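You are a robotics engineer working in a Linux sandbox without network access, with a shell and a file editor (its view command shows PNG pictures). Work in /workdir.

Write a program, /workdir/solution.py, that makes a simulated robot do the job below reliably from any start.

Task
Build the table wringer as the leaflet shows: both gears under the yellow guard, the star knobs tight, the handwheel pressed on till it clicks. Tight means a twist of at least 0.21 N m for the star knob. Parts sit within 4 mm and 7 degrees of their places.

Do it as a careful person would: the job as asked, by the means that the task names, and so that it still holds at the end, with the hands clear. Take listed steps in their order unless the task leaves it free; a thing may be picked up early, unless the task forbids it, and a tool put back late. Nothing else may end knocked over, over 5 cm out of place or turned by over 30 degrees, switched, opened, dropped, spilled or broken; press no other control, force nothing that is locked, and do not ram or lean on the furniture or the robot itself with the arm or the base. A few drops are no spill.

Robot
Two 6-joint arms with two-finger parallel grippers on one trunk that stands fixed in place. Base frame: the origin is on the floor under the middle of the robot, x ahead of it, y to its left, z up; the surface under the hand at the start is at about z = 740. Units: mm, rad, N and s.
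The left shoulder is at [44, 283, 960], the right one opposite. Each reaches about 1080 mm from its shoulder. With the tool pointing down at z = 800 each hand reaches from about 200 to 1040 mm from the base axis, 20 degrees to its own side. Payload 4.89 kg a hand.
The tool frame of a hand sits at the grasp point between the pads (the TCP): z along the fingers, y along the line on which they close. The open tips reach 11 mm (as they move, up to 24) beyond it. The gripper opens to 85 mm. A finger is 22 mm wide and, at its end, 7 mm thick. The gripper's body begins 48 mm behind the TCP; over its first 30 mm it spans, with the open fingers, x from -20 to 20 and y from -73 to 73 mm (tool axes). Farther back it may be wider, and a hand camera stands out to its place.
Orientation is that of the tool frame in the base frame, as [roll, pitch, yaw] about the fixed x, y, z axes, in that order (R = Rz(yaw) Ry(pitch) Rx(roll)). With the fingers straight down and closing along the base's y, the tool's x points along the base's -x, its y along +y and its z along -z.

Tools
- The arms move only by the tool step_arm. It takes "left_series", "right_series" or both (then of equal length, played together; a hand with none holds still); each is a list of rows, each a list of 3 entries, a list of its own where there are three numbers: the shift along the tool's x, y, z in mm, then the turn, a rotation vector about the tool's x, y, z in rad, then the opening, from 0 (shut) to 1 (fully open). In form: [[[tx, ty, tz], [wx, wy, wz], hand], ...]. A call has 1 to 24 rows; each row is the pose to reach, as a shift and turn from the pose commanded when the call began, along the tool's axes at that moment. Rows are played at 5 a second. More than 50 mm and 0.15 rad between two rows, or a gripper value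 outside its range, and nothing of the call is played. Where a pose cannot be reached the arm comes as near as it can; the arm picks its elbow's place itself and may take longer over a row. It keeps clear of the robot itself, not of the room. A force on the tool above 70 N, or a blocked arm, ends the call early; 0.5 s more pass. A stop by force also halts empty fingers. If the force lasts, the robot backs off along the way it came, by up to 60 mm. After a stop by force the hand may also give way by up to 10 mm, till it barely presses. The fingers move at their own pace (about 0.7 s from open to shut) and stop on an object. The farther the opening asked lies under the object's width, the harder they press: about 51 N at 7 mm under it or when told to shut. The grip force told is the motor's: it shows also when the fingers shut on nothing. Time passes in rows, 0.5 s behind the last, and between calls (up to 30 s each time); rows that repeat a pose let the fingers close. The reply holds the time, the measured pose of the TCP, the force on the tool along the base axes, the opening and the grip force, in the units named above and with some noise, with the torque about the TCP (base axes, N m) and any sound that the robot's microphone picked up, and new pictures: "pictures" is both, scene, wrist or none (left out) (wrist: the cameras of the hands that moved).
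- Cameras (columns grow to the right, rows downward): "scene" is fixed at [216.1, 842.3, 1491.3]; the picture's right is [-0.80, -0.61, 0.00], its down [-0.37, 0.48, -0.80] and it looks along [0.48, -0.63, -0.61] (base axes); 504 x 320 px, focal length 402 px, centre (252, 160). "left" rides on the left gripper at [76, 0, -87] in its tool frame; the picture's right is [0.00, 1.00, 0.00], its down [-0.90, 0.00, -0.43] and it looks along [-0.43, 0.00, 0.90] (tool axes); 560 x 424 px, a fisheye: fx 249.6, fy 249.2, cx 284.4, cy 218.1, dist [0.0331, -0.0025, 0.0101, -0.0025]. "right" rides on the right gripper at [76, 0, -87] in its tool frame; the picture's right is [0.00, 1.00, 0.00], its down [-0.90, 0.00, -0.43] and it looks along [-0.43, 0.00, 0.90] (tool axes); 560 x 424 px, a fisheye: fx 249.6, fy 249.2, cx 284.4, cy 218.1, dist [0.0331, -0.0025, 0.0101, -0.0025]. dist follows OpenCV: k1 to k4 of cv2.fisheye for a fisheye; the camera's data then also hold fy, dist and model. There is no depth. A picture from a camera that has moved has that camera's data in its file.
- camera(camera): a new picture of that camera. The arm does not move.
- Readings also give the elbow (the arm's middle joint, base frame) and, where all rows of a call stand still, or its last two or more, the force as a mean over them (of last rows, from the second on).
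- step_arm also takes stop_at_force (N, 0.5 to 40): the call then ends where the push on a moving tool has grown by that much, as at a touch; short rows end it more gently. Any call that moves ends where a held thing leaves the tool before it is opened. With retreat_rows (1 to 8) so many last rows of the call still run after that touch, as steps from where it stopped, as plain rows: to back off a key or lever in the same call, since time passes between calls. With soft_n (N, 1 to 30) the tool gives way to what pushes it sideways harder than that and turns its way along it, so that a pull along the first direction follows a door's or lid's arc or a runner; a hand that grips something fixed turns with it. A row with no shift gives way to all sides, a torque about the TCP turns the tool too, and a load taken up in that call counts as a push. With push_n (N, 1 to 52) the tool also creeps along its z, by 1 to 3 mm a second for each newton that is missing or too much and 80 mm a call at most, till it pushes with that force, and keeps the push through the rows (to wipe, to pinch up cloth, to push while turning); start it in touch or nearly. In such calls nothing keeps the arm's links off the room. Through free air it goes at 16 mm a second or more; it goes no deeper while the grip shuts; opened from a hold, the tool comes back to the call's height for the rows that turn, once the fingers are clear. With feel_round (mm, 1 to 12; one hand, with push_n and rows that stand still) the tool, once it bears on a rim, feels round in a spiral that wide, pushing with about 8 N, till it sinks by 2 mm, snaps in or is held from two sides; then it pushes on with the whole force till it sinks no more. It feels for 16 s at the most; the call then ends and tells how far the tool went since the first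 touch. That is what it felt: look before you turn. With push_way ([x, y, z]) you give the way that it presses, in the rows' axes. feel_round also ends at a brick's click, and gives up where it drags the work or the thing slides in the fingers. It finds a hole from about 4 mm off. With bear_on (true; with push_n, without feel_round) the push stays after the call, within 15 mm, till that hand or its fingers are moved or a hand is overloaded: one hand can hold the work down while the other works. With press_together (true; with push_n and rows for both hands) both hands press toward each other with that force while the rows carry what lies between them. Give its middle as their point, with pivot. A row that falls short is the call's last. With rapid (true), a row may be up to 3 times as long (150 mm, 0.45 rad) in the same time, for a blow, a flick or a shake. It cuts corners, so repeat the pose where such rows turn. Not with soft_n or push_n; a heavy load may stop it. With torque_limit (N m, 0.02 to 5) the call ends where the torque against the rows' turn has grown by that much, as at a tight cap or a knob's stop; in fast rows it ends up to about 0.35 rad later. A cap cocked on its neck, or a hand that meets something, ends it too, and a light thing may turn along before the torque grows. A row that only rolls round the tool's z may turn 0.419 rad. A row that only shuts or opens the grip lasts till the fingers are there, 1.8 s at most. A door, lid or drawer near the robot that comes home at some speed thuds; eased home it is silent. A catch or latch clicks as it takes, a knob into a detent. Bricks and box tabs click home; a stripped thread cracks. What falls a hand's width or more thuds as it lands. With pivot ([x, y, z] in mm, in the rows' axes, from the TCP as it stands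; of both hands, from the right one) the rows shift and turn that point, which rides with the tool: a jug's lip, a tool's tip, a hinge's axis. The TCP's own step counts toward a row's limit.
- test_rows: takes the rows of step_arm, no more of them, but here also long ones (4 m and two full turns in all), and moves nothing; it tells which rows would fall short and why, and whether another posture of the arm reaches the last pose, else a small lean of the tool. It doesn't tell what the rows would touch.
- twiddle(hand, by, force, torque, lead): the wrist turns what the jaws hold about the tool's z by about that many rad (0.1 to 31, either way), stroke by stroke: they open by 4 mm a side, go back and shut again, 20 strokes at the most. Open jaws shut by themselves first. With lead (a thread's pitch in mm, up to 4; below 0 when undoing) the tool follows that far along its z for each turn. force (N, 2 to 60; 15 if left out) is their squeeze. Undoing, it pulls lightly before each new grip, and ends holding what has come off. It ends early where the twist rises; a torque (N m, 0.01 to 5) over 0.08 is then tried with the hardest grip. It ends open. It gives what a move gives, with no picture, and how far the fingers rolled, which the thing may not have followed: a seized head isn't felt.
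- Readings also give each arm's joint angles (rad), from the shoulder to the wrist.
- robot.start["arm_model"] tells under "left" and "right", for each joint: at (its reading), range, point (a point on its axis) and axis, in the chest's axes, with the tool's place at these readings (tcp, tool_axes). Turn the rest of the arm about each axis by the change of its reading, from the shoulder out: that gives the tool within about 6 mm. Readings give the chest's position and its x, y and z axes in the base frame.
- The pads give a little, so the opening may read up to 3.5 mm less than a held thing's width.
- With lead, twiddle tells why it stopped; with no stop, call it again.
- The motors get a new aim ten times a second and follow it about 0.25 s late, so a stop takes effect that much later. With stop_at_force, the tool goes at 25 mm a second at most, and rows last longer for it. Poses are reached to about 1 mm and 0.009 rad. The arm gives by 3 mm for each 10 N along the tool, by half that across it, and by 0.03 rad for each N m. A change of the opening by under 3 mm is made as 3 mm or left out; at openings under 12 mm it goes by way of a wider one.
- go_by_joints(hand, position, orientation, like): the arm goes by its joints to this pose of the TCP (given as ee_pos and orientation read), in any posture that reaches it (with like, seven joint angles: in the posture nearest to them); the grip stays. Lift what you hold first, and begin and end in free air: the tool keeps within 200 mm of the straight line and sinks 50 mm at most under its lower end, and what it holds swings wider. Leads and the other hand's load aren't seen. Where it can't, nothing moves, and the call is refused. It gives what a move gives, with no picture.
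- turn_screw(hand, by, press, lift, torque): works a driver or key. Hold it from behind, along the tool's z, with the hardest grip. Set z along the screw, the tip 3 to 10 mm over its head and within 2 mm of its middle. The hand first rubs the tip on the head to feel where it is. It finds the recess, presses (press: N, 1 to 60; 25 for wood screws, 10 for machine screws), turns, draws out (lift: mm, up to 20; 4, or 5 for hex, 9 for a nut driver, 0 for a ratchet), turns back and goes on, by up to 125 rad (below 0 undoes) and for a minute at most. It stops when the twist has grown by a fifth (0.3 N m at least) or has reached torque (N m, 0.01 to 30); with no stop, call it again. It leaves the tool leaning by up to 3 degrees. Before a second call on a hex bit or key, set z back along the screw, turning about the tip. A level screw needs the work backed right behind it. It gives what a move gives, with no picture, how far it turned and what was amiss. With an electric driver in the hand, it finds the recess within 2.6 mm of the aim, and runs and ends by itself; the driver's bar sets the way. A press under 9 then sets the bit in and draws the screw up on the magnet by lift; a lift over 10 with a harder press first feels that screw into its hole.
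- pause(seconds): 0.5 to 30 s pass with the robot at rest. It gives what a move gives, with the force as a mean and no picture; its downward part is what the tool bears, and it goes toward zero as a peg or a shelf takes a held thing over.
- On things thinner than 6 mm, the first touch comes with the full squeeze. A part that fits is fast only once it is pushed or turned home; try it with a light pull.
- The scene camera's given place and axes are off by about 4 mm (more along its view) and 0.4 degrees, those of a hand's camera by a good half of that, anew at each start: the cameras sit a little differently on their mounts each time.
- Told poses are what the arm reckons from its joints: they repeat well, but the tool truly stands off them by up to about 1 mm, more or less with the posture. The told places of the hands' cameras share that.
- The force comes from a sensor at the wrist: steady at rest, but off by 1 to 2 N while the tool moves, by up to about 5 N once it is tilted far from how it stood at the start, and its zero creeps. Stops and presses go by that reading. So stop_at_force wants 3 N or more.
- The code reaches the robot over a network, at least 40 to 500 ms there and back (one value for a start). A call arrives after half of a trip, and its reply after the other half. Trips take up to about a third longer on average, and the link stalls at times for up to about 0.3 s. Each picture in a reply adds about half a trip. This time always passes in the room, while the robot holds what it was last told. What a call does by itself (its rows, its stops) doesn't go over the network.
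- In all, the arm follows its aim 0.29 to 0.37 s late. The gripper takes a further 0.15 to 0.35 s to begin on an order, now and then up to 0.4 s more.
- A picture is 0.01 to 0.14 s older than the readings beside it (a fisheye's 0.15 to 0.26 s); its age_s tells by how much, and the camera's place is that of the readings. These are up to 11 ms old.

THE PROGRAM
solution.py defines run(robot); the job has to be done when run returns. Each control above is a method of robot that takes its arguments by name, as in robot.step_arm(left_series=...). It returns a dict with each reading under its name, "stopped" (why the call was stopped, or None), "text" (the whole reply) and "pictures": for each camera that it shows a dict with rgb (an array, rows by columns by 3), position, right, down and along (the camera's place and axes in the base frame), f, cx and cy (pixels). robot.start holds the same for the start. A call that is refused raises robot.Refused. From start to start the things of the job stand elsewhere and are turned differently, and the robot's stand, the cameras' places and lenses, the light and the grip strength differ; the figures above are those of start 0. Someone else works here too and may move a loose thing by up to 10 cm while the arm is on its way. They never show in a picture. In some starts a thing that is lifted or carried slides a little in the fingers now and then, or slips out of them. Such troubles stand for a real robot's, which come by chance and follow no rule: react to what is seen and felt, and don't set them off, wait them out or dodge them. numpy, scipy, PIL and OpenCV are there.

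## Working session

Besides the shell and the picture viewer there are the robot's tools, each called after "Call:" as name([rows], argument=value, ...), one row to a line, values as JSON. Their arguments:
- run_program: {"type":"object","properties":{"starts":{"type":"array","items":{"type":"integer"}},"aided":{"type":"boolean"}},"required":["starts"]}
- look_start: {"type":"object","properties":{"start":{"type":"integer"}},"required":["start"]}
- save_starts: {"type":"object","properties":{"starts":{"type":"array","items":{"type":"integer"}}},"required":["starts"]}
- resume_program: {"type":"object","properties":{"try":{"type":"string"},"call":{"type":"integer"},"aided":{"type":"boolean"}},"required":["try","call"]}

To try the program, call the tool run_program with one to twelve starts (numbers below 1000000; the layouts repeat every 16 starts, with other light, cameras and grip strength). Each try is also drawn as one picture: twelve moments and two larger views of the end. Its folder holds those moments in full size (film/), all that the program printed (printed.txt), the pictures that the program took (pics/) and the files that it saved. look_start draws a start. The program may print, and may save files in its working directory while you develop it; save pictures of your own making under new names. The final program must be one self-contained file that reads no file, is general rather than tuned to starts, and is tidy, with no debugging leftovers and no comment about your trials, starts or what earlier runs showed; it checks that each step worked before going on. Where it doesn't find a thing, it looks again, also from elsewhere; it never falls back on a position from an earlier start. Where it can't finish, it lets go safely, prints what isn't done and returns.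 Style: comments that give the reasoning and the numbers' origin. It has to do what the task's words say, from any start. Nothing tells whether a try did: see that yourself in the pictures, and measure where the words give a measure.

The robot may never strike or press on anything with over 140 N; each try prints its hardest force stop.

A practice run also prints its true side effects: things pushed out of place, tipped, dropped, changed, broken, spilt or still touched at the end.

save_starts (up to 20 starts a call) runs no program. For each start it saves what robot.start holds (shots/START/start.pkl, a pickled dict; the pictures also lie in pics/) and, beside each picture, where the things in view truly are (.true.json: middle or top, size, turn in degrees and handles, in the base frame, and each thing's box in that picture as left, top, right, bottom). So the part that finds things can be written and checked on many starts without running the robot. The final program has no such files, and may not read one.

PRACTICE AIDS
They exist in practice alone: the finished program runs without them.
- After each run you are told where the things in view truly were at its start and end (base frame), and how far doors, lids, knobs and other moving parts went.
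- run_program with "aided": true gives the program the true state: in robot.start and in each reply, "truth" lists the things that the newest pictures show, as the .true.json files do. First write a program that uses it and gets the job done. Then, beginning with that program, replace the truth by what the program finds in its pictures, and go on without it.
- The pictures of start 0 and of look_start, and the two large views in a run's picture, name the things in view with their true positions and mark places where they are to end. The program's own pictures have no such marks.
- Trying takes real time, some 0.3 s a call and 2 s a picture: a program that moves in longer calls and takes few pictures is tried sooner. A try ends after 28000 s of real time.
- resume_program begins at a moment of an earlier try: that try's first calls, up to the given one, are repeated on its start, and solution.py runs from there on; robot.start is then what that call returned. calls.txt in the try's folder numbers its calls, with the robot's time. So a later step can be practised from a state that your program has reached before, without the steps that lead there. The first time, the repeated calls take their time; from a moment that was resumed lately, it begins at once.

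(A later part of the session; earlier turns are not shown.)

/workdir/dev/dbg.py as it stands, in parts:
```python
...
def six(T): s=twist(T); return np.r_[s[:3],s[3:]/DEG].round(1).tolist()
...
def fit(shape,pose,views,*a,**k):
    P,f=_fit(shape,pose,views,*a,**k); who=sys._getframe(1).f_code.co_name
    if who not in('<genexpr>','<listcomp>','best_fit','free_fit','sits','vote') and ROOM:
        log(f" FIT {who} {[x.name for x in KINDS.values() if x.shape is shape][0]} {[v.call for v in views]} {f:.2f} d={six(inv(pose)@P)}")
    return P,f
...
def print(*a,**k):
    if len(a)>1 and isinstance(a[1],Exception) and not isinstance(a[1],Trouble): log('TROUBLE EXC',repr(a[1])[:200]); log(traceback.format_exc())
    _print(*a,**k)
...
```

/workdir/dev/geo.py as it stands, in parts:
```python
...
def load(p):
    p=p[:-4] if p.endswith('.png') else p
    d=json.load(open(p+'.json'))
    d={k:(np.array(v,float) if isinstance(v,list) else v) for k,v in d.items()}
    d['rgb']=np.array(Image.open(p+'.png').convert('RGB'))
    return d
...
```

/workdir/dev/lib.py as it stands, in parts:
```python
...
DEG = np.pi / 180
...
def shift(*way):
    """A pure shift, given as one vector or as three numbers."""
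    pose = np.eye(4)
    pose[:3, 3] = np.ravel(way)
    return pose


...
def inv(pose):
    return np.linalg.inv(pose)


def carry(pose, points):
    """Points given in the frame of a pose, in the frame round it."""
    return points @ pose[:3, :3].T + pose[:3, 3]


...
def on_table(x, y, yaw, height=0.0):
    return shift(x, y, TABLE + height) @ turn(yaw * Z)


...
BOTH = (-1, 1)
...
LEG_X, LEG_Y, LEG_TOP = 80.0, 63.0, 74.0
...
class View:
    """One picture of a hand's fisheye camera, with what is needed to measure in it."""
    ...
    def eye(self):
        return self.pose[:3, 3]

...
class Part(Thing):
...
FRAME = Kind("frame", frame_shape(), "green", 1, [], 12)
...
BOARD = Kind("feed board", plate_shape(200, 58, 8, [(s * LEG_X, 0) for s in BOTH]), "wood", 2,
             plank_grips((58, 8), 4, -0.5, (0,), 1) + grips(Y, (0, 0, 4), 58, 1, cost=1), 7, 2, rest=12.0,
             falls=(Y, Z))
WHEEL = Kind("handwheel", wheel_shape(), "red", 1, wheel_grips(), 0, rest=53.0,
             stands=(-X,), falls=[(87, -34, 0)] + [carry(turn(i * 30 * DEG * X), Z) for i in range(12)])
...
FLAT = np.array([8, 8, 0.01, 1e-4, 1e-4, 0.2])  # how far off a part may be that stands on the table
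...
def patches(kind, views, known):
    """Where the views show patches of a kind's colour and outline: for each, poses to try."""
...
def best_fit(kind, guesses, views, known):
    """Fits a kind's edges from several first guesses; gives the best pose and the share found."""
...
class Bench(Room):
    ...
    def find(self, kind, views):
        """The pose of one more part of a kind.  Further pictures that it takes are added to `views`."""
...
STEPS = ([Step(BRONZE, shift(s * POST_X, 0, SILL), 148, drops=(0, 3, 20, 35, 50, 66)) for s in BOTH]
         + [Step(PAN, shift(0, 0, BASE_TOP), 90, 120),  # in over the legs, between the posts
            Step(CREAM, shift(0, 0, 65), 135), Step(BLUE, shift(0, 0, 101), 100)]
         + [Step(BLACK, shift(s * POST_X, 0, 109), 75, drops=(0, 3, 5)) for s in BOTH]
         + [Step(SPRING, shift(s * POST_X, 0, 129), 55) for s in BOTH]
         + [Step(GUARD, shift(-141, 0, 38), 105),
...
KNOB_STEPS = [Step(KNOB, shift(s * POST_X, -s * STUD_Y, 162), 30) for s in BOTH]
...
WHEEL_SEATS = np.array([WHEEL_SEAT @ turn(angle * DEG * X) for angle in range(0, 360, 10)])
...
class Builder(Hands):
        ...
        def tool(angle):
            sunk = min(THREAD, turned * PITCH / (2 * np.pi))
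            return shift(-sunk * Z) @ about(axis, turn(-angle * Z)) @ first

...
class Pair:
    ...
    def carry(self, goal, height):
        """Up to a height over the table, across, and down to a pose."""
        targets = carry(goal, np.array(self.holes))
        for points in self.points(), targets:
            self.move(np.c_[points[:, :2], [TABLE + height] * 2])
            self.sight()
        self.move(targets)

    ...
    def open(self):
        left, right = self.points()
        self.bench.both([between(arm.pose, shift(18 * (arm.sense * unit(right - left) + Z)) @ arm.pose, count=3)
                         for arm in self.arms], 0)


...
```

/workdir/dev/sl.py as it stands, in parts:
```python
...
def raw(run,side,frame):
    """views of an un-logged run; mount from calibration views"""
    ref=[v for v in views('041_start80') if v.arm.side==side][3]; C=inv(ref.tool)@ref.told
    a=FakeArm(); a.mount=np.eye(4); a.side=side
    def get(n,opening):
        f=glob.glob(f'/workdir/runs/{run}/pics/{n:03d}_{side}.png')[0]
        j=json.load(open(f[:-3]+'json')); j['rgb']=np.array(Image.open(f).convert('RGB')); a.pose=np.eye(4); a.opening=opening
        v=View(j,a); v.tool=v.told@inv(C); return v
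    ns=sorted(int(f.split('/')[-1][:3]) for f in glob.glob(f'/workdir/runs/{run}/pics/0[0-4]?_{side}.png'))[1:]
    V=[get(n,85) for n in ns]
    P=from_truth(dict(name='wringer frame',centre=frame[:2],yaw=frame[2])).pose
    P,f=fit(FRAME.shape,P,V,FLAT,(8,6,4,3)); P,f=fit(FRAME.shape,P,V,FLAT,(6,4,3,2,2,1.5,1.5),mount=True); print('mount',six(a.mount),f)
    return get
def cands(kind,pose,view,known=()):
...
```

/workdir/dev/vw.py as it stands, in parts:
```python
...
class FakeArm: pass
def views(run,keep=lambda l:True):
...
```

View /workdir/view/a.png

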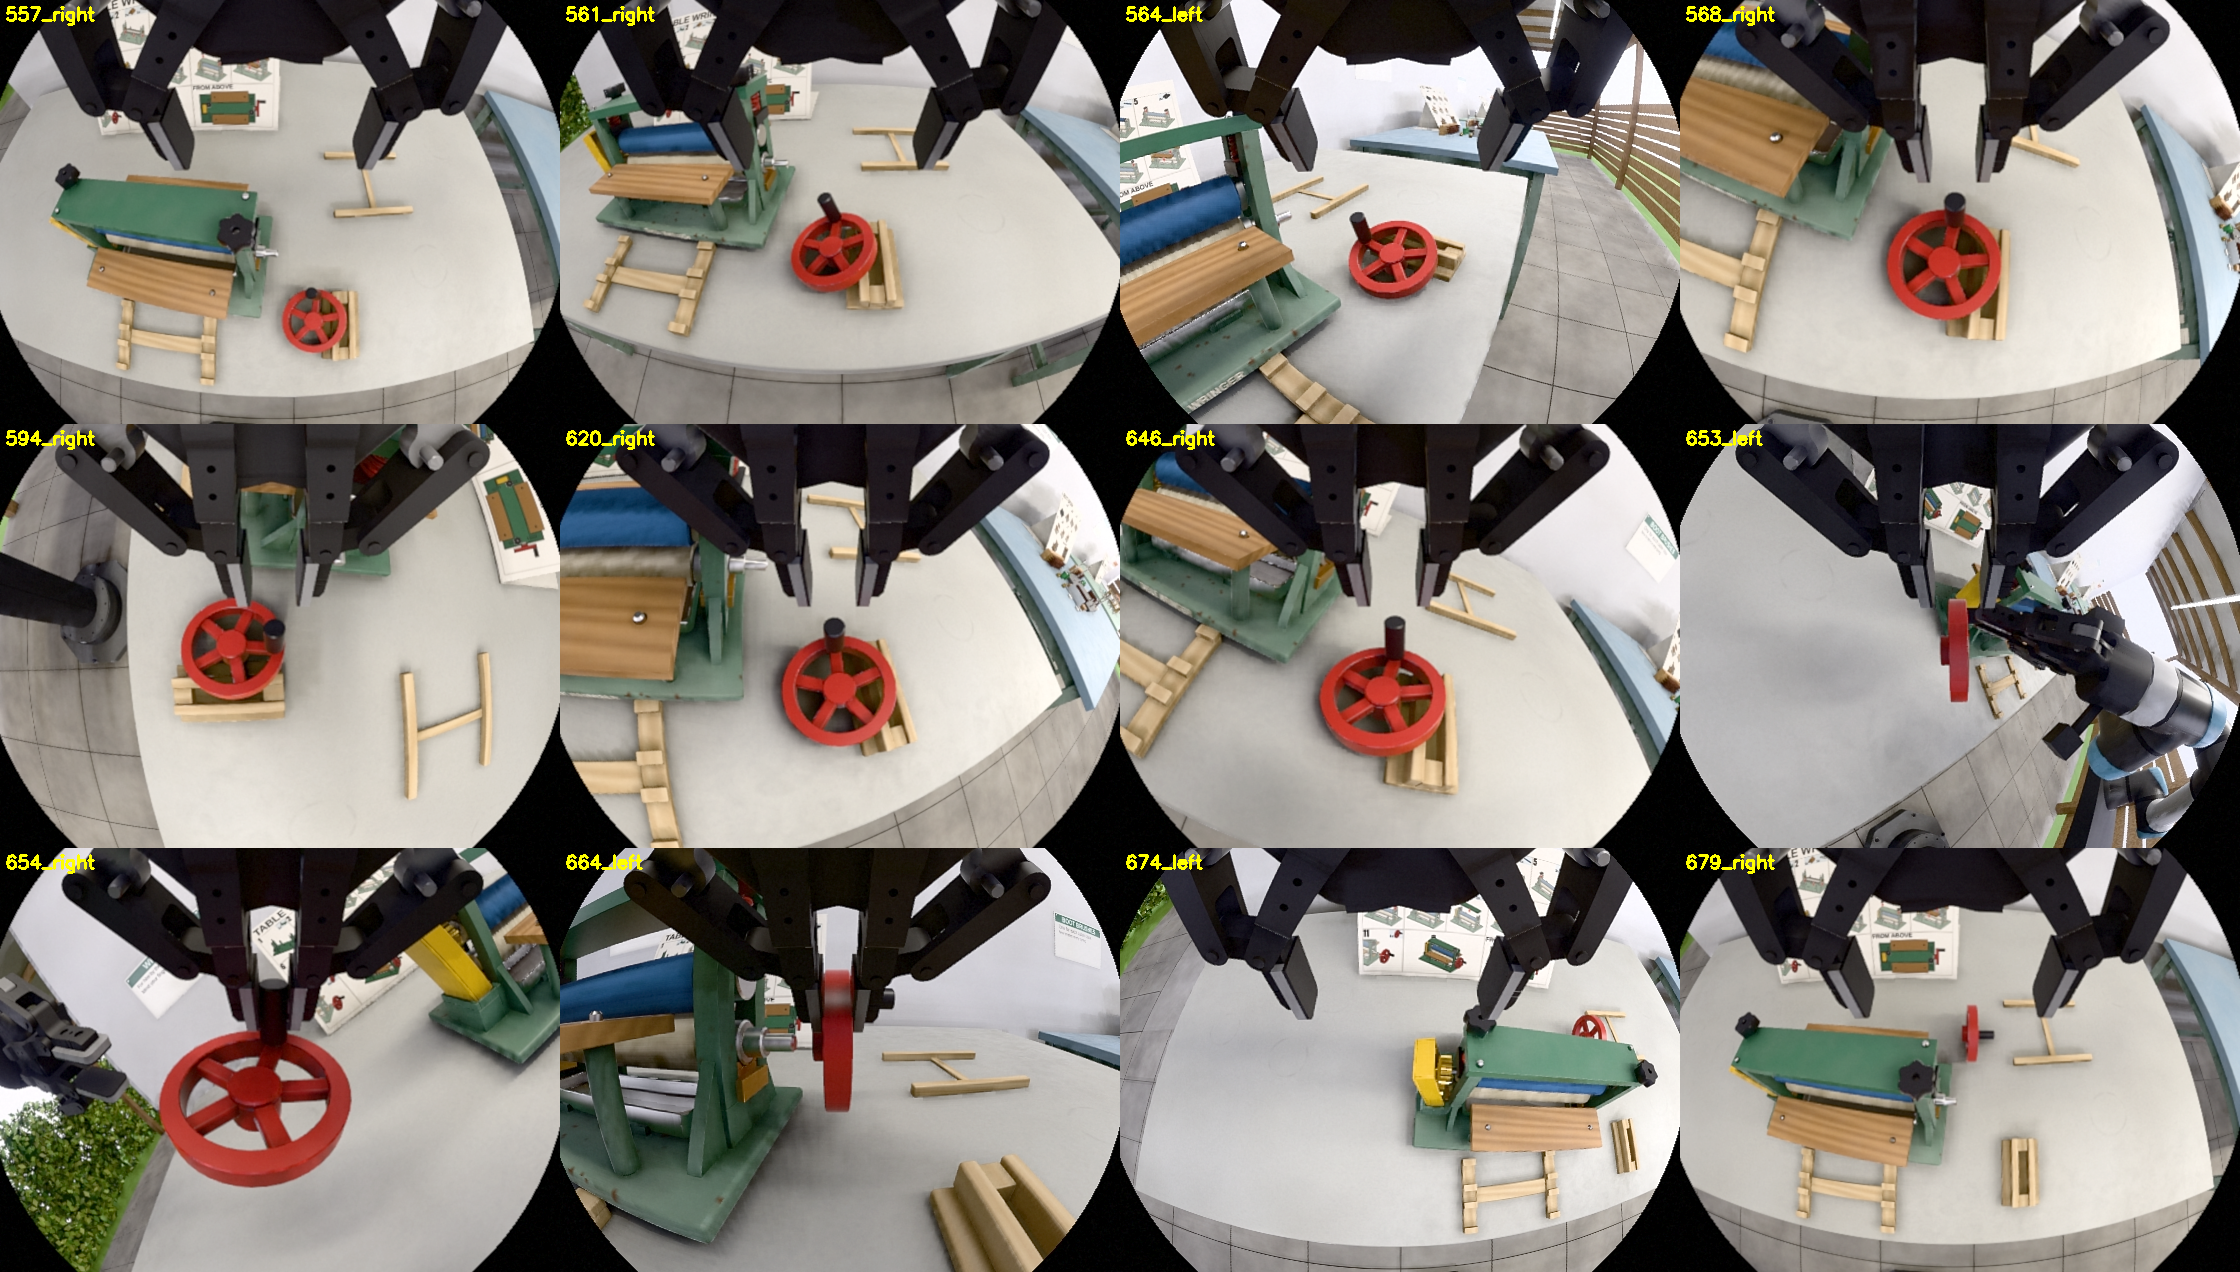

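```bash
cd /workdir/dev; grep -n "def wheel_shape" -A16 src/20_shapes.py; grep -n "def roller_shape" -A16 src/20_shapes.py; grep -n "WHEEL_REST" -B1 -A5 src/20_shapes.py; cat vw.py; ls ../runs/072_start157; grep -n "^def fit" -A50 src/40_view.py
```

```text
208:def wheel_shape():
209-    """About its axis x; the hub stands out toward -x, the handle toward +x."""
210-    return Shape([rod(44, span(6.6), axis="x").unseen(), rod(44.4, span(6.7), axis="x", role="lines"),
211-                  rod(12.5, (-14.9, 6.4), axis="x"), rod(5.8, (-14.9, 6.4), axis="x", role="low"),
212-                  rod(6.5, (6.6, 41), (36, -2), axis="x").painted("black")]
213-                 + [rod(35, span(6.7), axis="x", role=end) for end in ("low", "high")])
214-
215-
216-PAN_FLOOR = Shape([box(span(95), span(28), (0, 1)).unseen(), box(span(93), span(26), (0, 2), "high")])
217-
218-# The stands: two ribbed rails under the rollers, two battens under the boards, a grooved block.
219-RIB_TOP = 13.5
220-ROLLER_REST = Shape([box(span(9.5, s * 69.7), span(55.7), (0, 8.2)) for s in BOTH]
221-                    + [box(span(9.5, s * 69.7), span(4.7, rib), (8.2, RIB_TOP))
222-                       for s in BOTH for rib in (-51, -13.3, 13.3, 51)]
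223-                    + [box(span(60.2), span(11.5), (0, 5.5))])
224-BOARD_REST = Shape([box(span(7, s * 62), span(80), (0, 12)) for s in BOTH]
183:def roller_shape(shaft):
184-    """Along x, about its axis: body, collars, journals, neck, the wheel's shaft, and the gear."""
185-    steps = [(14.3, span(107.3)), (12.4, span(122)), (4.5, (-133.5, -122))]
186-    steps += [(7.5, (122, 133)), (4.3, (133, 150))] * shaft
187-    return Shape([rod(18, span(100), axis="x"), rod(17.4, (-145, -133.5), axis="x").painted("bronze")]
188-                 + [rod(radius, ends, axis="x").painted("steel") for radius, ends in steps])
189-
190-
191-def guard_shape():
192-    """Open below and toward +x."""
193-    return Shape([box((-12, -10), span(26), (0, 87)), box(span(12), span(26), (87, 89))]
194-                 + [box((-10, 12), span(1, s * 25), (0, 87)) for s in BOTH])
195-
196-
197-def pan_shape():
198-    return Shape([box(span(95), span(28), (0, 1.5))]
199-                 + [box(span(95), span(0.75, s * 27.25), (1.5, 16)) for s in BOTH]
225-                   + [box(span(55), span(6), (0, 8))])
226:WHEEL_REST = Shape([box(span(28), span(50), (0, 24))])
227-
# offline access to logged views of a run:  V=views('012_start13'); draw(V[i],[(shape,pose)])
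import sys,pickle,glob,json; sys.path.insert(0,'/workdir')
from solution import *
from PIL import Image
class FakeArm: pass
def views(run,keep=lambda l:True):
    L=pickle.load(open(f'/workdir/runs/{run}/views.pkl','rb'))
    fs=[f for f in sorted(glob.glob(f'/workdir/runs/{run}/pics/*.png'),key=lambda f:int(f.split('/')[-1].split('_')[0])) if 'scene' not in f][-len(L):]
    out=[]
    for l,f in zip(L,fs):
        if not keep(l): continue
        j=json.load(open(f[:-3]+'json')); j['rgb']=np.array(Image.open(f).convert('RGB'))
        a=FakeArm(); a.pose=l['tool']; a.opening=l['opening']; a.mount=l['mount']; a.side=l['side']
        v=View(j,a); v.log=l; v.call=l['call']; v.file=f; out.append(v)
    return out
def draw(v,items=(),z=2,rot=True,g=.8):
    a=cv2.resize((255*(v.rgb/255.)**g).astype(np.uint8),None,fx=z,fy=z,interpolation=cv2.INTER_CUBIC)
    for sh,P in items:
        s=sh.outline(carry(inv(P),v.eye)); px=(v.pixels(carry(P,sh.points[s]))+.5)*z-.5
        for p in px.round().astype(int):
            if 0<=p[0]<a.shape[1] and 0<=p[1]<a.shape[0]: a[p[1],p[0]]=(255,0,255)
    return a[::-1,::-1] if rot else a
def grid(ims,n):
    h=max(i.shape[0] for i in ims); w=max(i.shape[1] for i in ims)
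    W=np.zeros((h*((len(ims)+n-1)//n),w*n,3),np.uint8)
    for k,i in enumerate(ims): W[h*(k//n):h*(k//n)+i.shape[0],w*(k%n):w*(k%n)+i.shape[1]]=i if i.ndim==3 else i[...,None]
    return W
def save(a,n='a'): Image.fromarray(np.ascontiguousarray(a)).save(f'/workdir/view/{n}.png')
if __name__=='__main__':
    V=views(sys.argv[1]); cs=[int(c) for c in sys.argv[2].split(',')] if len(sys.argv)>2 else [v.call for v in V]
    print([v.call for v in V]); z=float(sys.argv[3]) if len(sys.argv)>3 else 1
    ims=[]
    for v in V:
        if v.call in cs:
            a=draw(v,[(KINDS[n].shape,P) for n,P in v.log['things']] if len(sys.argv)>4 else [],z).copy(); cv2.putText(a,str(v.call),(5,20),0,.7,(255,255,0),2); ims.append(a)
    save(grid(ims,int(3.4/z)))
calls.txt
film
film.png
pics
printed.txt
solution.py
185:def fit(shape, pose, views, doubt, reaches=(6, 4, 2.5, 1.5), screens=(), axes=None, mount=False):
186-    """Moves a shape till its edges lie on those of the pictures.
187-
188-    `doubt` is how far off the pose may be: three shifts and three turns, along and about
189-    `axes` (else the base's axes through the shape).  With `mount`, the place of the
190-    camera on the hand is fitted too.  Gives the pose and the share of edges found.
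191-    """
192-    if axes is None:
193-        axes = shift(carry(pose, shape.middle))
194-    mount_doubt = [2.5] * 3 + [0.005] * 3  # from the robot's description
195-    scale = np.r_[doubt, mount_doubt] if mount else np.array(doubt, float)
196-    moved, found = np.zeros(len(scale)), 0.0
197-    if mount:
198-        moved[6:] = twist(views[0].arm.mount) / scale[6:]
199-    start = inv(axes) @ pose
200-    for number, reach in enumerate(reaches):
201-        if number % 2 == 0:
202-            seen = [visible_edges(shape, pose, view, screens) for view in views]
203-        rows = []
204-        for view, indices in zip(views, seen):
205-            if len(indices) < 5:
206-                continue
207-            points, offsets, share, weight, pull = edge_offsets(shape, pose, view, indices, reach)
208-            columns = []
209-            for frame, sign in [(axes, 1), (view.pose, -1)][:1 + mount]:
210-                local = sign * pull @ frame[:3, :3]
211-                columns += [local, np.cross(carry(inv(frame), points), local)]
212-            rows.append(np.column_stack([offsets, share, weight] + columns))
213-        if not rows:
214-            return pose, 0.0
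215-        rows = np.vstack(rows)
216-        offsets, share, weight, slopes = rows[:, 0], rows[:, 1], rows[:, 2], rows[:, 3:] * scale
217-        step = np.zeros(len(scale))
218-        for _ in range(8):  # least squares, with less and less say for edges that do not fit
219-            miss = offsets - slopes @ step
220-            weighted = slopes.T * (0.5 * share * weight / (1 + (4 * miss / reach) ** 2))
221-            step = np.linalg.solve(weighted @ slopes + np.eye(len(scale)),
222-                                   weighted @ offsets - moved)
223-        moved += step
224-        pose = axes @ untwist(moved[:6] * scale[:6]) @ start
225-        if mount:
226-            views[0].arm.mount = untwist(moved[6:] * scale[6:])
227-        found = np.average(np.sqrt(weight) * (np.abs(miss) < 1), weights=share + 1e-9)
228-    return pose, found
229-
```

```bash
cd /workdir/dev; cat dbg.py; cat x7.py; cat x6.py; cat build.sh; cat ed.py
```

```text
# ======================= development hooks (not part of the final program)
import pickle,sys,time,traceback
NAMES={'black pressure block':BLACK,'drip pan':PAN,'star knob':KNOB,'red spring':SPRING,'yellow gear guard':GUARD,'blue roller':BLUE,'bronze bearing block':BRONZE,'top bar':BAR,'feed board':BOARD,'cream roller':CREAM,'wringer frame':FRAME}
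KINDS={k.name:k for k in list(NAMES.values())+[WHEEL,REST]}
np.set_printoptions(precision=2,suppress=True,linewidth=200)
def from_truth(t):
    k=NAMES[t['name']]; yaw=t['yaw']*DEG-(np.pi/2 if 'roller' in t['name'] else 0)
    P=on_table(*t['centre'][:2],yaw,k.rest); return Part(k,P@shift(-k.shape.middle*[1,1,0]))
def six(T): s=twist(T); return np.r_[s[:3],s[3:]/DEG].round(1).tolist()
ROOM=[]; TR=[None]
def log(*a):
    if TR[0] is None: TR[0]=open('trace.txt','w')
    print(*a,file=TR[0],flush=True)
class Logged:
    def __init__(s,r): s.r=r; s.start=r.start; s.n=0; s.t=0; s.Refused=r.Refused; s.truth=r.start.get('truth')
    def __getattr__(s,k):
        f=getattr(s.r,k)
        def g(**a):
            s.n+=1; o=f(**a); s.t=o.get('t',s.t); s.truth=o.get('truth',s.truth)
            if k=='camera': return o
            sides=[x for x in('left','right') if x+'_series' in a or a.get('hand')==x]
            opt=' '.join(f'{x[0]}{len(v)}' if 'series' in x else f'{x}={v}' for x,v in a.items() if x!='push_way')
            fr=sys._getframe(1); names=[]
            while fr and len(names)<2:
                if fr.f_code.co_name not in('play_together','play','line','both','press','w'): names.append(fr.f_code.co_name)
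                fr=fr.f_back
            extra={x:v for x,v in o.items() if not x.startswith(('left_','right_','left joint','right joint','chest','pictures','truth','text','stopped','taken')) and x!='t'}
            log(f"  {s.n} t={s.t} {'<'.join(names)} {opt} "+' '.join(f"p={o[x+'_ee_pos']} f={o[x+'_contact_force']} o={o[x+'_opening']} g={o[x+'_gripper_force']}"+(f" m={o[x+'_moment']}" if {'tighten','thread_roller','slide_in'}&set(names) else '') for x in sides)+(f" STOP={str(o.get('stopped'))[:150]}" if o.get('stopped') else '')+(f' EXTRA={extra}' if extra else ''))
            return o
        return g
VIEWLOG=[]
_look=Arm.look
def look(arm):
    v=_look(arm); v.call=arm.robot.n
    VIEWLOG.append(dict(call=v.call,truth=arm.robot.truth,side=arm.side,tool=v.tool,opening=v.opening,mount=arm.mount,load=arm.load.kind.name if arm.load else None,in_hand=arm.in_hand,lost=[bool(t.hints) for t in ROOM[0].things if isinstance(t,Part)] if ROOM else [],things=[(t.kind.name,t.pose) for t in ROOM[0].things if isinstance(t,Part)] if ROOM else []))
    pickle.dump(VIEWLOG,open('views.pkl','wb')); return v
Arm.look=look
_fit=fit
def fit(shape,pose,views,*a,**k):
    P,f=_fit(shape,pose,views,*a,**k); who=sys._getframe(1).f_code.co_name
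    if who not in('<genexpr>','<listcomp>','best_fit','free_fit','sits','vote') and ROOM:
        log(f" FIT {who} {[x.name for x in KINDS.values() if x.shape is shape][0]} {[v.call for v in views]} {f:.2f} d={six(inv(pose)@P)}")
    return P,f
def wrap(cls,name,after):
    f=getattr(cls,name)
    def w(s,*a,**k):
        r=f(s,*a,**k); after(s,r,*a); return r
    setattr(cls,name,w)
def _move(s,m,*a):
    with np.errstate(all='ignore'): T=m.goal@m.tool; log(f" MOVE {m.part.kind.name} {m.arm.side} cost {m.cost:.1f} from {six(m.part.pose)} to {six(m.goal)} leans {np.degrees(np.arccos(-(m.part.pose@m.tool)[2,2])):.0f} {np.degrees(np.arccos(-T[2,2])):.0f} skew {norm(m.grip.skew)/DEG:.0f}")
_grasp=Hands.grasp
def grasp(s,m,*a): _move(s,m); return _grasp(s,m,*a)
Hands.grasp=grasp
_push=Hands.push
def push(s,m): log(f" PUSH {m.part.kind.name} {m.arm.side} cost {m.cost:.2f} from {m.part.middle.round()} by {(m.goal-m.part.pose)[:3,3].round()} lean {np.degrees(np.arccos(-(m.part.pose@m.tool)[2,2])):.0f}"); return _push(s,m)
Hands.push=push
_print=print
def print(*a,**k):
    if len(a)>1 and isinstance(a[1],Exception) and not isinstance(a[1],Trouble): log('TROUBLE EXC',repr(a[1])[:200]); log(traceback.format_exc())
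    _print(*a,**k)
wrap(Bench,'find',lambda s,r,k,v:log(f' FOUND {k.name} {six(r)} views {len(v)}'))
wrap(Builder,'station',lambda s,r,*a:log(f' STATION {six(s.frame.pose)} -> {six(r[0])} clear {[p.kind.name for p in r[1]]}'))
wrap(Builder,'slide_in',lambda s,r,arm,place,*a:log(f' SLIDE {arm.load.kind.name} {r} {six(inv(s.frame.pose@place)@arm.load.pose)}'))
def _seat(s,r,part,*a):
    for t in s.robot.truth or []:
        if NAMES.get(t['name'],WHEEL if t['name']=='red handwheel' else None) is part.kind and norm(t['centre']-part.middle)<60: log(f" TRUTH {t['name']} {carry(inv(s.frame.pose),np.array(t['centre']))-carry(part.seat,part.shape.middle)} tilt {t['tilt']}")
wrap(Builder,'check_seat',_seat)
def truth_of(s,part):
    T=[t for t in s.robot.truth or [] if NAMES.get(t['name'],WHEEL if t['name']=='red handwheel' else None) is part.kind]
    return T
def _sought(s,r,part,*a):
    r=part.pose
    m=carry(r,part.shape.middle); T=sorted(truth_of(s,part),key=lambda t:norm(t['centre']-m))[:1]
    log(f" SOUGHT {part.kind.name} mid {m.round(1)} up {r[2,:3].round(2)} tilt {np.degrees(np.arccos(np.clip(r[2,2],-1,1))):.0f} | "+' '.join(f"err {(m-t['centre']).round(1)} tilt {t['tilt']}" for t in T))
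wrap(Bench,'seek',_sought)
_ff=free_fit
def free_fit(kind,g,v,k):
    t0=time.process_time(); r=_ff(kind,g,v,k); log(f" FREEFIT {kind.name} {len(g)} guesses {[x.call for x in v]} {r[1]:.2f} at {carry(r[0],kind.shape.middle).round()} up {r[0][2,:3].round(2)} {time.process_time()-t0:.0f}s"); return r
wrap(Builder,'sits',lambda s,r,p,v:log(f' SITS {p.kind.name} {r}'))
_sr=Bench.sight_rest
def sight_rest(s,v):
    P=s.rest.pose; _sr(s,v); log(' REST',six(inv(P)@s.rest.pose))
Bench.sight_rest=sight_rest
_sl=Bench.sight_load
def sight_load(s,arm,v):
    P=arm.load.pose; _sl(s,arm,v); d=six(inv(P)@arm.load.pose)
    if max(map(abs,d))>2.5: log(' LOAD moved',d)
Bench.sight_load=sight_load
class _P(pickle.Pickler):
    def persistent_id(s,o):
        if isinstance(o,type) and globals().get(o.__name__) is o: return 'c'+o.__name__
        if isinstance(o,Kind): return 'k'+o.name
        if isinstance(o,Logged): return 'robot'
        for k in KINDS.values():
            if o is k.shape: return 's'+k.name
def checkpoint(room):
    room.tried.clear()
    with open(f'state{room.robot.n}.pkl','wb') as f: _P(f).dump(room)
def restore(robot,run,n,now=None):
    robot=Logged(robot); robot.n=now or n
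    class U(pickle.Unpickler):
        def persistent_load(s,i): return robot if i=='robot' else globals()[i[1:]] if i[0]=='c' else KINDS[i[1:]] if i[0]=='k' else KINDS[i[1:]].shape
    room=U(open(f'/workdir/runs/{run}/state{n}.pkl','rb')).load(); ROOM.append(room); room.tried=collections.Counter()
    if now:
        for a in room.arms: a.read(robot.start); a.asked=a.opening
    for t in room.things:
        if not hasattr(t.shape,'radius'): t.shape.radius=norm(t.shape.size)/2
        if t is room.rest: t.shape=ROLLER_REST
        if isinstance(t,Part):
            if not hasattr(t,'missed_at'): t.missed_at=[]
            t.colour=t.kind.colour
            if not hasattr(t,'laid_out'): t.laid_out=t.taken_from
    return room
_init=Trouble.__init__
def _tinit(s,*a): _init(s,*a); log('TROUBLE',*a)
Trouble.__init__=_tinit
RESUME=None; LAST=99
def run(robot):
    if RESUME: b=restore(robot,*RESUME)
    else: b=Builder(Logged(robot)); b.done=0; ROOM.append(b)
    jobs=b.jobs(); t0=time.process_time()
    while b.done<min(LAST,len(jobs)):
        log('JOB',b.done,jobs[b.done][0],'call',b.robot.n,'t',b.robot.t,'cpu',round(time.process_time()-t0)); checkpoint(b)
        if not b.attempt(jobs[b.done][1]): print('Not done:',jobs[b.done][0],'call',b.robot.n); break
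        b.done+=1
    b.attempt(b.free_hands); print('jobs done',b.done,'of',len(jobs))
RESUME=('069_start130',213); LAST=13

def run(robot):
    np.set_printoptions(precision=2,suppress=True)
    b=Builder(robot); arm=b.arms[0]
    def say(w): print(w,arm.pose[:3,3],arm.force,arm.moment)
    def tr():
        o=robot.camera(camera='left'); print([(t['name'],t['centre'],t['tilt']) for t in o['truth'] if t['name'] in('drip pan','wringer frame')])
    arm.asked=0
    say('at'); tr()
    along=np.array([np.cos(-92*DEG),np.sin(-92*DEG),0]); angles=np.linspace(0,2*np.pi,17)[:,None]
    arm.play([shift(o)@arm.pose for o in 3*np.sin(angles)*along-Z]); say('nudged'); tr()
    arm.grip(arm.opening+PLAY+1); arm.line(shift(50*Z)@arm.pose); say('free'); tr()
#!/bin/bash
# usage: build.sh [extra files...]  -> /workdir/solution.py and dev/lib.py
cd /workdir/dev; cat src/*.py > lib.py; cat src/*.py "$@" > ../solution.py; python -m py_compile ../solution.py && wc -l ../solution.py
def sub(p,a,b):
    p='/workdir/dev/'+p; s=open(p).read(); assert s.count(a)>=1,(p,a); open(p,'w').write(s.replace(a,b))
def cut(p,a,b,new):
    p='/workdir/dev/'+p; s=open(p).read(); i=s.index(a); j=s.index(b,i); open(p,'w').write(s[:i]+new+s[j:])
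BASE,SHAPES,HAND,VIEW,ARM,PARTS,SEARCH,ROOM,BENCH,HANDS,BUILD=['src/'+n+'.py' for n in '10_base 20_shapes 30_hand 40_view 50_arm 60_parts 65_search 70_room 75_bench 80_handling 85_build'.split()]
```

```bash
cd /workdir/dev; cat > wh.py <<'E'
from sl import *
import pickle
def getter(run,side):
    ref=[v for v in views('041_start80',lambda l:l['call']<30) if v.arm.side==side][0]; C=inv(ref.tool)@ref.told
    a=FakeArm(); a.mount=np.eye(4); a.side=side
    def get(n,opening):
        f=glob.glob(f'/workdir/runs/{run}/pics/{n:03d}_{side}.png')[0]
        j=json.load(open(f[:-3]+'json')); j['rgb']=np.array(Image.open(f).convert('RGB')); a.pose=np.eye(4); a.opening=opening
        v=View(j,a); v.tool=v.told@inv(C); return v
    return get,a
def setup(run):
    G={s:getter(run,s) for s in('left','right')}
    N={s:sorted(int(f.split('/')[-1][:3]) for f in glob.glob(f'/workdir/runs/{run}/pics/0[0-4]?_{s}.png'))[1:] for s in G}
    V=[G[s][0](n,85) for s in G for n in N[s][:2]]
    P=max((best_fit(FRAME,g,V,[]) for g in patches(FRAME,V,[])),key=lambda r:r[1])[0]
    for s in 'right','left':
        W=[G[s][0](n,85) for n in N[s][2:8]]
        P,f=fit(FRAME.shape,P,W,FLAT,(8,6,4,3)); P,f=fit(FRAME.shape,P,W,FLAT,(6,4,3,2,2,1.5,1.5),mount=True); print(s,N[s],six(G[s][1].mount),f)
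    return {s:G[s][0] for s in G},P
if __name__=='__main__':
  for run,pre,after,close,fr in [('072_start157',503,509,[('right',511),('right',513)],[815,-15]),('072_start158',530,536,[('left',540),('left',542)],[850,-7])]:
    get,P0=setup(run); print(six(P0))
    v0,v1=get['right'](pre,13),get['right'](after,30); C=[get[s](n,85) for s,n in close]
    best=max((fit(FRAME.shape,on_table(x,y,yaw*DEG),C,[4,4,.3,.001,.001,.03],(10,8,6,5,3,2,1.5)) for x in range(790,880,15) for y in range(-45,46,15) for yaw in ([-90] if '157' in run else [90])),key=lambda r:r[1]); F=best[0]; print('frame',six(F),best[1])
    built=[Part(s.kind,F@s.seat) for s in STEPS+KNOB_STEPS]+[Part(BOARD,F@shift(0,s*LEG_Y,LEG_TOP)) for s in BOTH]
    for name,vs in ('pre',[v0]),('after',[v1]),('close',C):
        G,f=fit(FRAME.shape,F,vs,[2,2,.3,.001,.001,.01],(6,5,3,2,1.5),built); print(name,'frame',six(inv(F)@G),round(f,2))
        if name=='pre':
            ih=inv(WHEEL.fitting[0].pose)
            for g in WHEEL.fitting[:3]:
                W=v0.tool@inv(g.pose); print('  held',carry(inv(G),W[:3,3]).round(1),cands(WHEEL,W,v0,built))
            continue
        R=sorted((fit(WHEEL.shape,G@shift(d*X)@S,vs,[2,2,2,.03,.03,.03],(5,3,2,1.5),built) for d in(0,5,10) for S in WHEEL_SEATS[::3]),key=lambda r:-r[1])
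        for W,f in R[:2]+R[-1:]: print('  wheel',carry(inv(G),W[:3,3]).round(1),(inv(G)@W)[:3,0].round(2),round(f,2))
E
./build.sh dbg.py; time python3 wh.py
```

```text
2846 ../solution.py
right [10, 13, 17, 20, 22, 25, 27, 30] [-0.9, 0.3, -5.1, -0.2, 0.1, 0.1] 0.6621581120887249
left [3, 6, 35, 38, 40, 43, 45, 48] [-0.2, -0.1, -4.0, -0.4, 0.1, -0.1] 0.7843388072907642
[852.3, -39.4, 740.0, -0.0, -0.0, -86.8]
frame [821.2, 0.8, 740.1, -0.0, 0.0, -90.8] 0.33122432486266046
pre frame [-0.5, 0.1, -0.0, 0.0, 0.0, -0.2] 0.59
  held [194.6   1.1  65.2] still f0.90 m0.90 [-0.4 -0.2  0.3] | slid f0.98 m0.93 [-0.6 -0.2  0.4] gain 0.03
  held [194.6   1.1  65.2] still f0.56 m0.46 [-0.4 -0.1  0.3] | slid f0.56 m0.46 [-0.7 -0.1  0.6] gain -0.00
  held [194.6   1.1  65.2] still f0.88 m0.88 [-0.4 -0.2  0.3] | slid f0.99 m0.94 [-0.6 -0.2  0.4] gain 0.05
after frame [-0.4, -1.2, 0.0, -0.0, -0.0, -0.1] 0.58
  wheel [152.   -0.2  65. ] [ 1.   -0.02 -0.07] 0.83
  wheel [152.1  -1.   66.1] [ 1.   -0.02 -0.07] 0.77
  wheel [160.5  -0.4  64.2] [1.   0.01 0.  ] 0.09
close frame [0.3, -0.2, 0.1, -0.0, -0.0, -0.0] 0.59
  wheel [152.6   0.3  63.4] [ 1.   -0.02 -0.04] 0.67
  wheel [152.6   0.4  63.6] [ 1.   -0.03 -0.04] 0.63
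  wheel [159.4  -0.5  65.5] [1.   0.   0.02] 0.13
right [10, 13, 17, 20, 22, 25, 27, 30] [-3.0, -1.7, -4.2, -0.3, 0.3, -0.1] 0.7230845532679983
left [4, 6, 34, 36, 39, 41, 44, 46] [-3.1, 0.4, -0.3, -0.4, -0.2, 0.1] 0.6872498296950396
[865.3, -49.8, 740.0, -0.0, 0.0, 98.3]
frame [843.7, -26.3, 739.9, -0.0, -0.0, 89.8] 0.2954093191304066
pre frame [2.6, 2.0, 0.2, 0.0, -0.0, 1.1] 0.6
  held [195.    1.2  64.5] still f0.98 m0.92 [-0.6  0.3  0.3] | slid f0.97 m0.92 [-0.9  0.3  0.8] gain 0.00
  held [195.    1.2  64.5] still f0.56 m0.45 [-0.5  0.3  0.3] | slid f0.56 m0.46 [-0.9  0.3  0.7] gain 0.01
  held [195.    1.2  64.5] still f0.87 m0.86 [-0.5  0.3  0.3] | slid f0.98 m0.93 [-1.   0.3  0.8] gain 0.08
after frame [2.8, 2.0, 0.0, 0.0, -0.0, 1.1] 0.67
  wheel [152.4   1.3  66. ] [ 1.   -0.01 -0.07] 0.85
  wheel [152.4   0.5  66. ] [ 1.   -0.02 -0.07] 0.81
  wheel [161.9   0.1  64.4] [ 1. -0. -0.] 0.06
close frame [2.0, 2.8, 0.0, 0.0, 0.0, 1.0] 0.63
  wheel [155.    0.2  64.3] [ 1.    0.02 -0.02] 0.7
  wheel [155.    1.   64.7] [ 1.    0.02 -0.02] 0.69
  wheel [153.7   0.   64.3] [1.   0.02 0.06] 0.32
real	0m39.506s
user	0m39.816s
sys	0m0.200s
```

```bash
cd /workdir/dev; cat > pl.py <<'E'
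import glob,re,collections,numpy as np
D=collections.defaultdict(list); H=[]
for f in sorted(glob.glob('/workdir/runs/0[3-7]*/trace.txt')):
    kind=None; prev=None
    for l in open(f):
        m=re.match(r' MOVE (.*) (left|right) cost',l)
        if m: kind=m.group(1)
        m=re.match(r'  (\d+) t=\S+ (\S+) .*?p=(\[.*?\]) f=(\[.*?\])',l)
        if m:
            cur=(m.group(2),np.array(eval(m.group(3))),np.array(eval(m.group(4))))
            if cur[0].startswith('take<') and prev:
                D[kind].append((prev[2][2],cur[2][2]))
                if cur[1][2]-prev[1][2]>50 or 'STOP' in l: H.append((f.split('/')[-2],m.group(1),kind,round(cur[1][2]-prev[1][2]),prev[2][2],cur[2][2],l[l.find('STOP'):][:80] if 'STOP' in l else ''))
            prev=cur
for k,v in D.items():
    v=np.array(v); print(k,len(v),'before',np.percentile(v[:,0],[0,50,95,100]).round(1),'after',np.percentile(v[:,1],[0,50,100]).round(1))
for h in H: print(h)
E
python3 pl.py | tail -70
```

```text
bronze block 371 before [-2.7  0.3  1.8  4.1] after [-4.1 -0.6  2.5]
drip pan 144 before [-1.3  0.2  1.9  6.1] after [-2.8 -1.   0.8]
cream roller 91 before [-0.9  0.4  1.4  2.6] after [-6.3 -4.9  1.4]
blue roller 83 before [-0.9  0.4  1.7  3.5] after [-6.4 -4.5  1.4]
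black block 193 before [-1.9  0.2  1.8  3.3] after [-2.6 -0.2  1.8]
spring 213 before [-1.7  0.3  1.4  4.5] after [-2.4 -0.3  3. ]
guard 114 before [-1.9  0.3  2.2  3.6] after [-4.  -0.4  1.8]
top bar 77 before [-1.9  0.5  2.   3.6] after [-7.  -4.3  1. ]
star knob 189 before [-2.5  0.3  1.3  5.9] after [-2.9 -0.2  2.2]
feed board 135 before [-2.1  0.4  2.9  4.6] after [-3.4 -0.7  1.4]
handwheel 66 before [-1.2  0.2  1.6  2.5] after [-2.4 -0.6  1.8]
('030_start33', '61', 'bronze block', 63, np.float64(-0.3), np.float64(-0.6), '')
('031_start42', '51', 'bronze block', 40, np.float64(0.9), np.float64(-0.3), 'STOP=stopped in row 2 (left hand): the held thing left the tool; the commanded p')
('032_start34', '79', 'bronze block', 66, np.float64(-0.2), np.float64(-0.3), '')
('032_start53', '236', 'black block', 62, np.float64(0.1), np.float64(-0.5), '')
('032_start56', '74', 'bronze block', 64, np.float64(-0.1), np.float64(-0.9), '')
('033_start46', '227', 'black block', 64, np.float64(-0.1), np.float64(-0.8), '')
('035_start62', '79', 'bronze block', 40, np.float64(0.1), np.float64(-0.6), 'STOP=stopped in row 3 (left hand): the held thing left the tool; the commanded p')
('035_start63', '63', 'bronze block', 40, np.float64(0.1), np.float64(-0.2), 'STOP=stopped in row 2 (left hand): the held thing left the tool; the commanded p')
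('040_start65', '318', 'cream roller', 120, np.float64(-0.4), np.float64(-5.8), '')
('040_start67', '506', 'cream roller', 119, np.float64(1.1), np.float64(-4.4), '')
('040_start67', '554', 'blue roller', 119, np.float64(1.7), np.float64(-3.9), '')
('040_start69', '250', 'bronze block', 40, np.float64(-0.8), np.float64(-1.1), 'STOP=stopped in row 2 (left hand): the held thing left the tool; the commanded p')
('040_start69', '1232', 'star knob', 80, np.float64(1.0), np.float64(0.7), '')
('040_start70', '510', 'star knob', 40, np.float64(0.2), np.float64(-0.1), 'STOP=stopped in row 3 (left hand): the held thing left the tool; the commanded p')
('041_start83', '251', 'top bar', 41, np.float64(0.6), np.float64(0.6), 'STOP=stopped in row 2 (left hand): the held thing left the tool; the commanded p')
('041_start83', '278', 'top bar', 40, np.float64(1.0), np.float64(0.4), 'STOP=stopped in row 2 (left hand): the held thing left the tool; the commanded p')
('042_start101', '519', 'feed board', 80, np.float64(3.1), np.float64(1.0), '')
('042_start103', '127', 'blue roller', 40, np.float64(0.9), np.float64(0.4), 'STOP=stopped in row 3 (left hand): the held thing left the tool; the commanded p')
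('042_start92', '490', 'handwheel', 80, np.float64(1.2), np.float64(0.2), '')
('042_start94', '63', 'bronze block', 40, np.float64(1.5), np.float64(-0.1), 'STOP=stopped in row 2 (left hand): the held thing left the tool; the commanded p')
('042_start96', '399', 'feed board', 40, np.float64(3.0), np.float64(-0.1), 'STOP=stopped in row 2 (right hand): the held thing left the tool; the commanded ')
```

```bash
cd /workdir/runs; grep -A2 "does not sit on its seat" 0[3-7]*/printed.txt | cut -c1-150; cat 0[4-7]*/printed.txt | grep Trouble | sed 's/stopped in row.*//' | sort | uniq -c | sort -rn; cd ../dev; grep -n "^class Part" -A16 src/*.py; grep -n "^class Thing" -A30 src/*.py | head -50
```

```text
072_start157/printed.txt:Trouble: the handwheel does not sit on its seat
072_start157/printed.txt-Trouble: the handwheel has turned in the fingers
072_start157/printed.txt-Trouble: the fingers met something at the handwheel
--
072_start158/printed.txt:Trouble: the handwheel does not sit on its seat
072_start158/printed.txt-Trouble: the handwheel does not sit in the hand as it should
072_start158/printed.txt-Done: handwheel
     45 Trouble: dropped on purpose
     15 Trouble: the black block was not found again
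     13 Trouble: the fingers missed the bronze block
     13 Trouble: the bronze block slipped out of the hand
     12 Trouble: the black block is not where it was
     10 Trouble: the top bar slipped out of the hand
      8 Trouble: the star knob was not found again
      8 Trouble: the star knob is not where it was
      7 Trouble: no frame was found
      6 Trouble: the spring slipped out of the hand
      6 Trouble: the bronze block does not go in
      6 Trouble: no grip brings a feed board to its place
      5 Trouble: the star knob slipped out of the hand
      5 Trouble: the handwheel slipped out of the hand
      5 Trouble: the fingers missed the spring
      5 Trouble: the feed board slipped out of the hand
      5 Trouble: the drip pan slipped out of the hand
      5 Trouble: no grip brings a spring to its place
      4 Trouble: the guard slipped out of the hand
      4 Trouble: the fingers missed the black block
      4 Trouble: the bronze block has turned in the fingers
      4 Trouble: the black block slipped out of the hand
      3 Trouble: the spring is not where it was
      3 Trouble: the fingers met something at the handwheel
      3 Trouble: the feed board fell from between the hands
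      3 Trouble: the bronze block is not where it was
      2 Trouble: the handwheel does not sit on its seat
      2 Trouble: the handwheel does not go in
      2 Trouble: the guard has turned in the fingers
      2 Trouble: the fingers missed the star knob
      2 Trouble: the fingers met something at the top bar
      2 Trouble: the feed board does not go over its pins
      2 Trouble: the blue roller slipped out of the hand
      2 Trouble: the blue roller is not where it was
      1 Trouble: turned
      1 Trouble: the right arm was stopped on its way: 
      1 Trouble: the handwheel has turned in the fingers
      1 Trouble: the handwheel does not sit in the hand as it should
      1 Trouble: the guard met something as it was put down
      1 Trouble: the guard does not go in
      1 Trouble: the frame is not where it was
      1 Trouble: the fingers missed the top bar
      1 Trouble: the fingers missed the drip pan
      1 Trouble: the fingers met something at the drip pan
      1 Trouble: the feed board met something as it was put down
      1 Trouble: the cream roller does not go in
src/60_parts.py:39:class Part(Thing):
src/60_parts.py-40-    def __init__(self, kind, pose):
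src/60_parts.py-41-        super().__init__(kind.shape, pose)
src/60_parts.py-42-        self.kind, self.colour = kind, kind.colour
src/60_parts.py-43-        self.laid_out = self.taken_from = pose  # where it stood by itself at first, and last
src/60_parts.py-44-        self.seat = None  # its pose in the frame, once it is built in
src/60_parts.py-45-        self.missed_at = []  # places where it was sought in vain
src/60_parts.py-46-
src/60_parts.py-47-
src/60_parts.py-48-def box_distance(points, low, high):
src/60_parts.py-49-    return norm(np.maximum(0, np.maximum(low - points, points - high)))
src/60_parts.py-50-
src/60_parts.py-51-
src/60_parts.py-52-class Grip:
src/60_parts.py-53-    """A way to hold a part: the tool's pose in the part's frame, and what speaks against it."""
src/60_parts.py-54-
src/60_parts.py-55-    def __init__(self, pose, width=0.0, cost=0.0, fits=True, skew=0 * Z):
src/60_parts.py:9:class Thing:
src/60_parts.py-10-    """Something that stands in the room."""
src/60_parts.py-11-
src/60_parts.py-12-    colour = "wood"  # that of the stands
src/60_parts.py-13-    hints = ()  # poses at which to look first, while it is not sure where it is
src/60_parts.py-14-
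src/60_parts.py-15-    def __init__(self, shape, pose):
src/60_parts.py-16-        self.shape, self.pose = shape, pose
src/60_parts.py-17-
src/60_parts.py-18-    @property
src/60_parts.py-19-    def middle(self):
src/60_parts.py-20-        return carry(self.pose, self.shape.middle)
src/60_parts.py-21-
src/60_parts.py-22-    @property
src/60_parts.py-23-    def balls(self):
src/60_parts.py-24-        return carry_balls(self.pose, self.shape.balls)
src/60_parts.py-25-
src/60_parts.py-26-    def widened(self, margin):
src/60_parts.py-27-        """A box round it, with a margin."""
src/60_parts.py-28-        return Thing(Shape([box(*zip(self.shape.low - margin, self.shape.high + margin))], 100), self.pose)
src/60_parts.py-29-
src/60_parts.py-30-    def gaps(self, balls):
src/60_parts.py-31-        """Distance from each ball to the boxes round this thing's solids."""
src/60_parts.py-32-        middles, radii = carry(inv(self.pose), balls[..., :3]), balls[..., 3]
src/60_parts.py-33-        gaps = box_distance(middles, self.shape.low, self.shape.high) - radii
src/60_parts.py-34-        near, boxes = gaps < ROOMY, self.shape.boxes
src/60_parts.py-35-        gaps[near] = box_distance(middles[near][:, None], boxes[:, 0], boxes[:, 1]).min(1) - radii[near]
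src/60_parts.py-36-        return gaps
src/60_parts.py-37-
src/60_parts.py-38-
src/60_parts.py-39-class Part(Thing):
```

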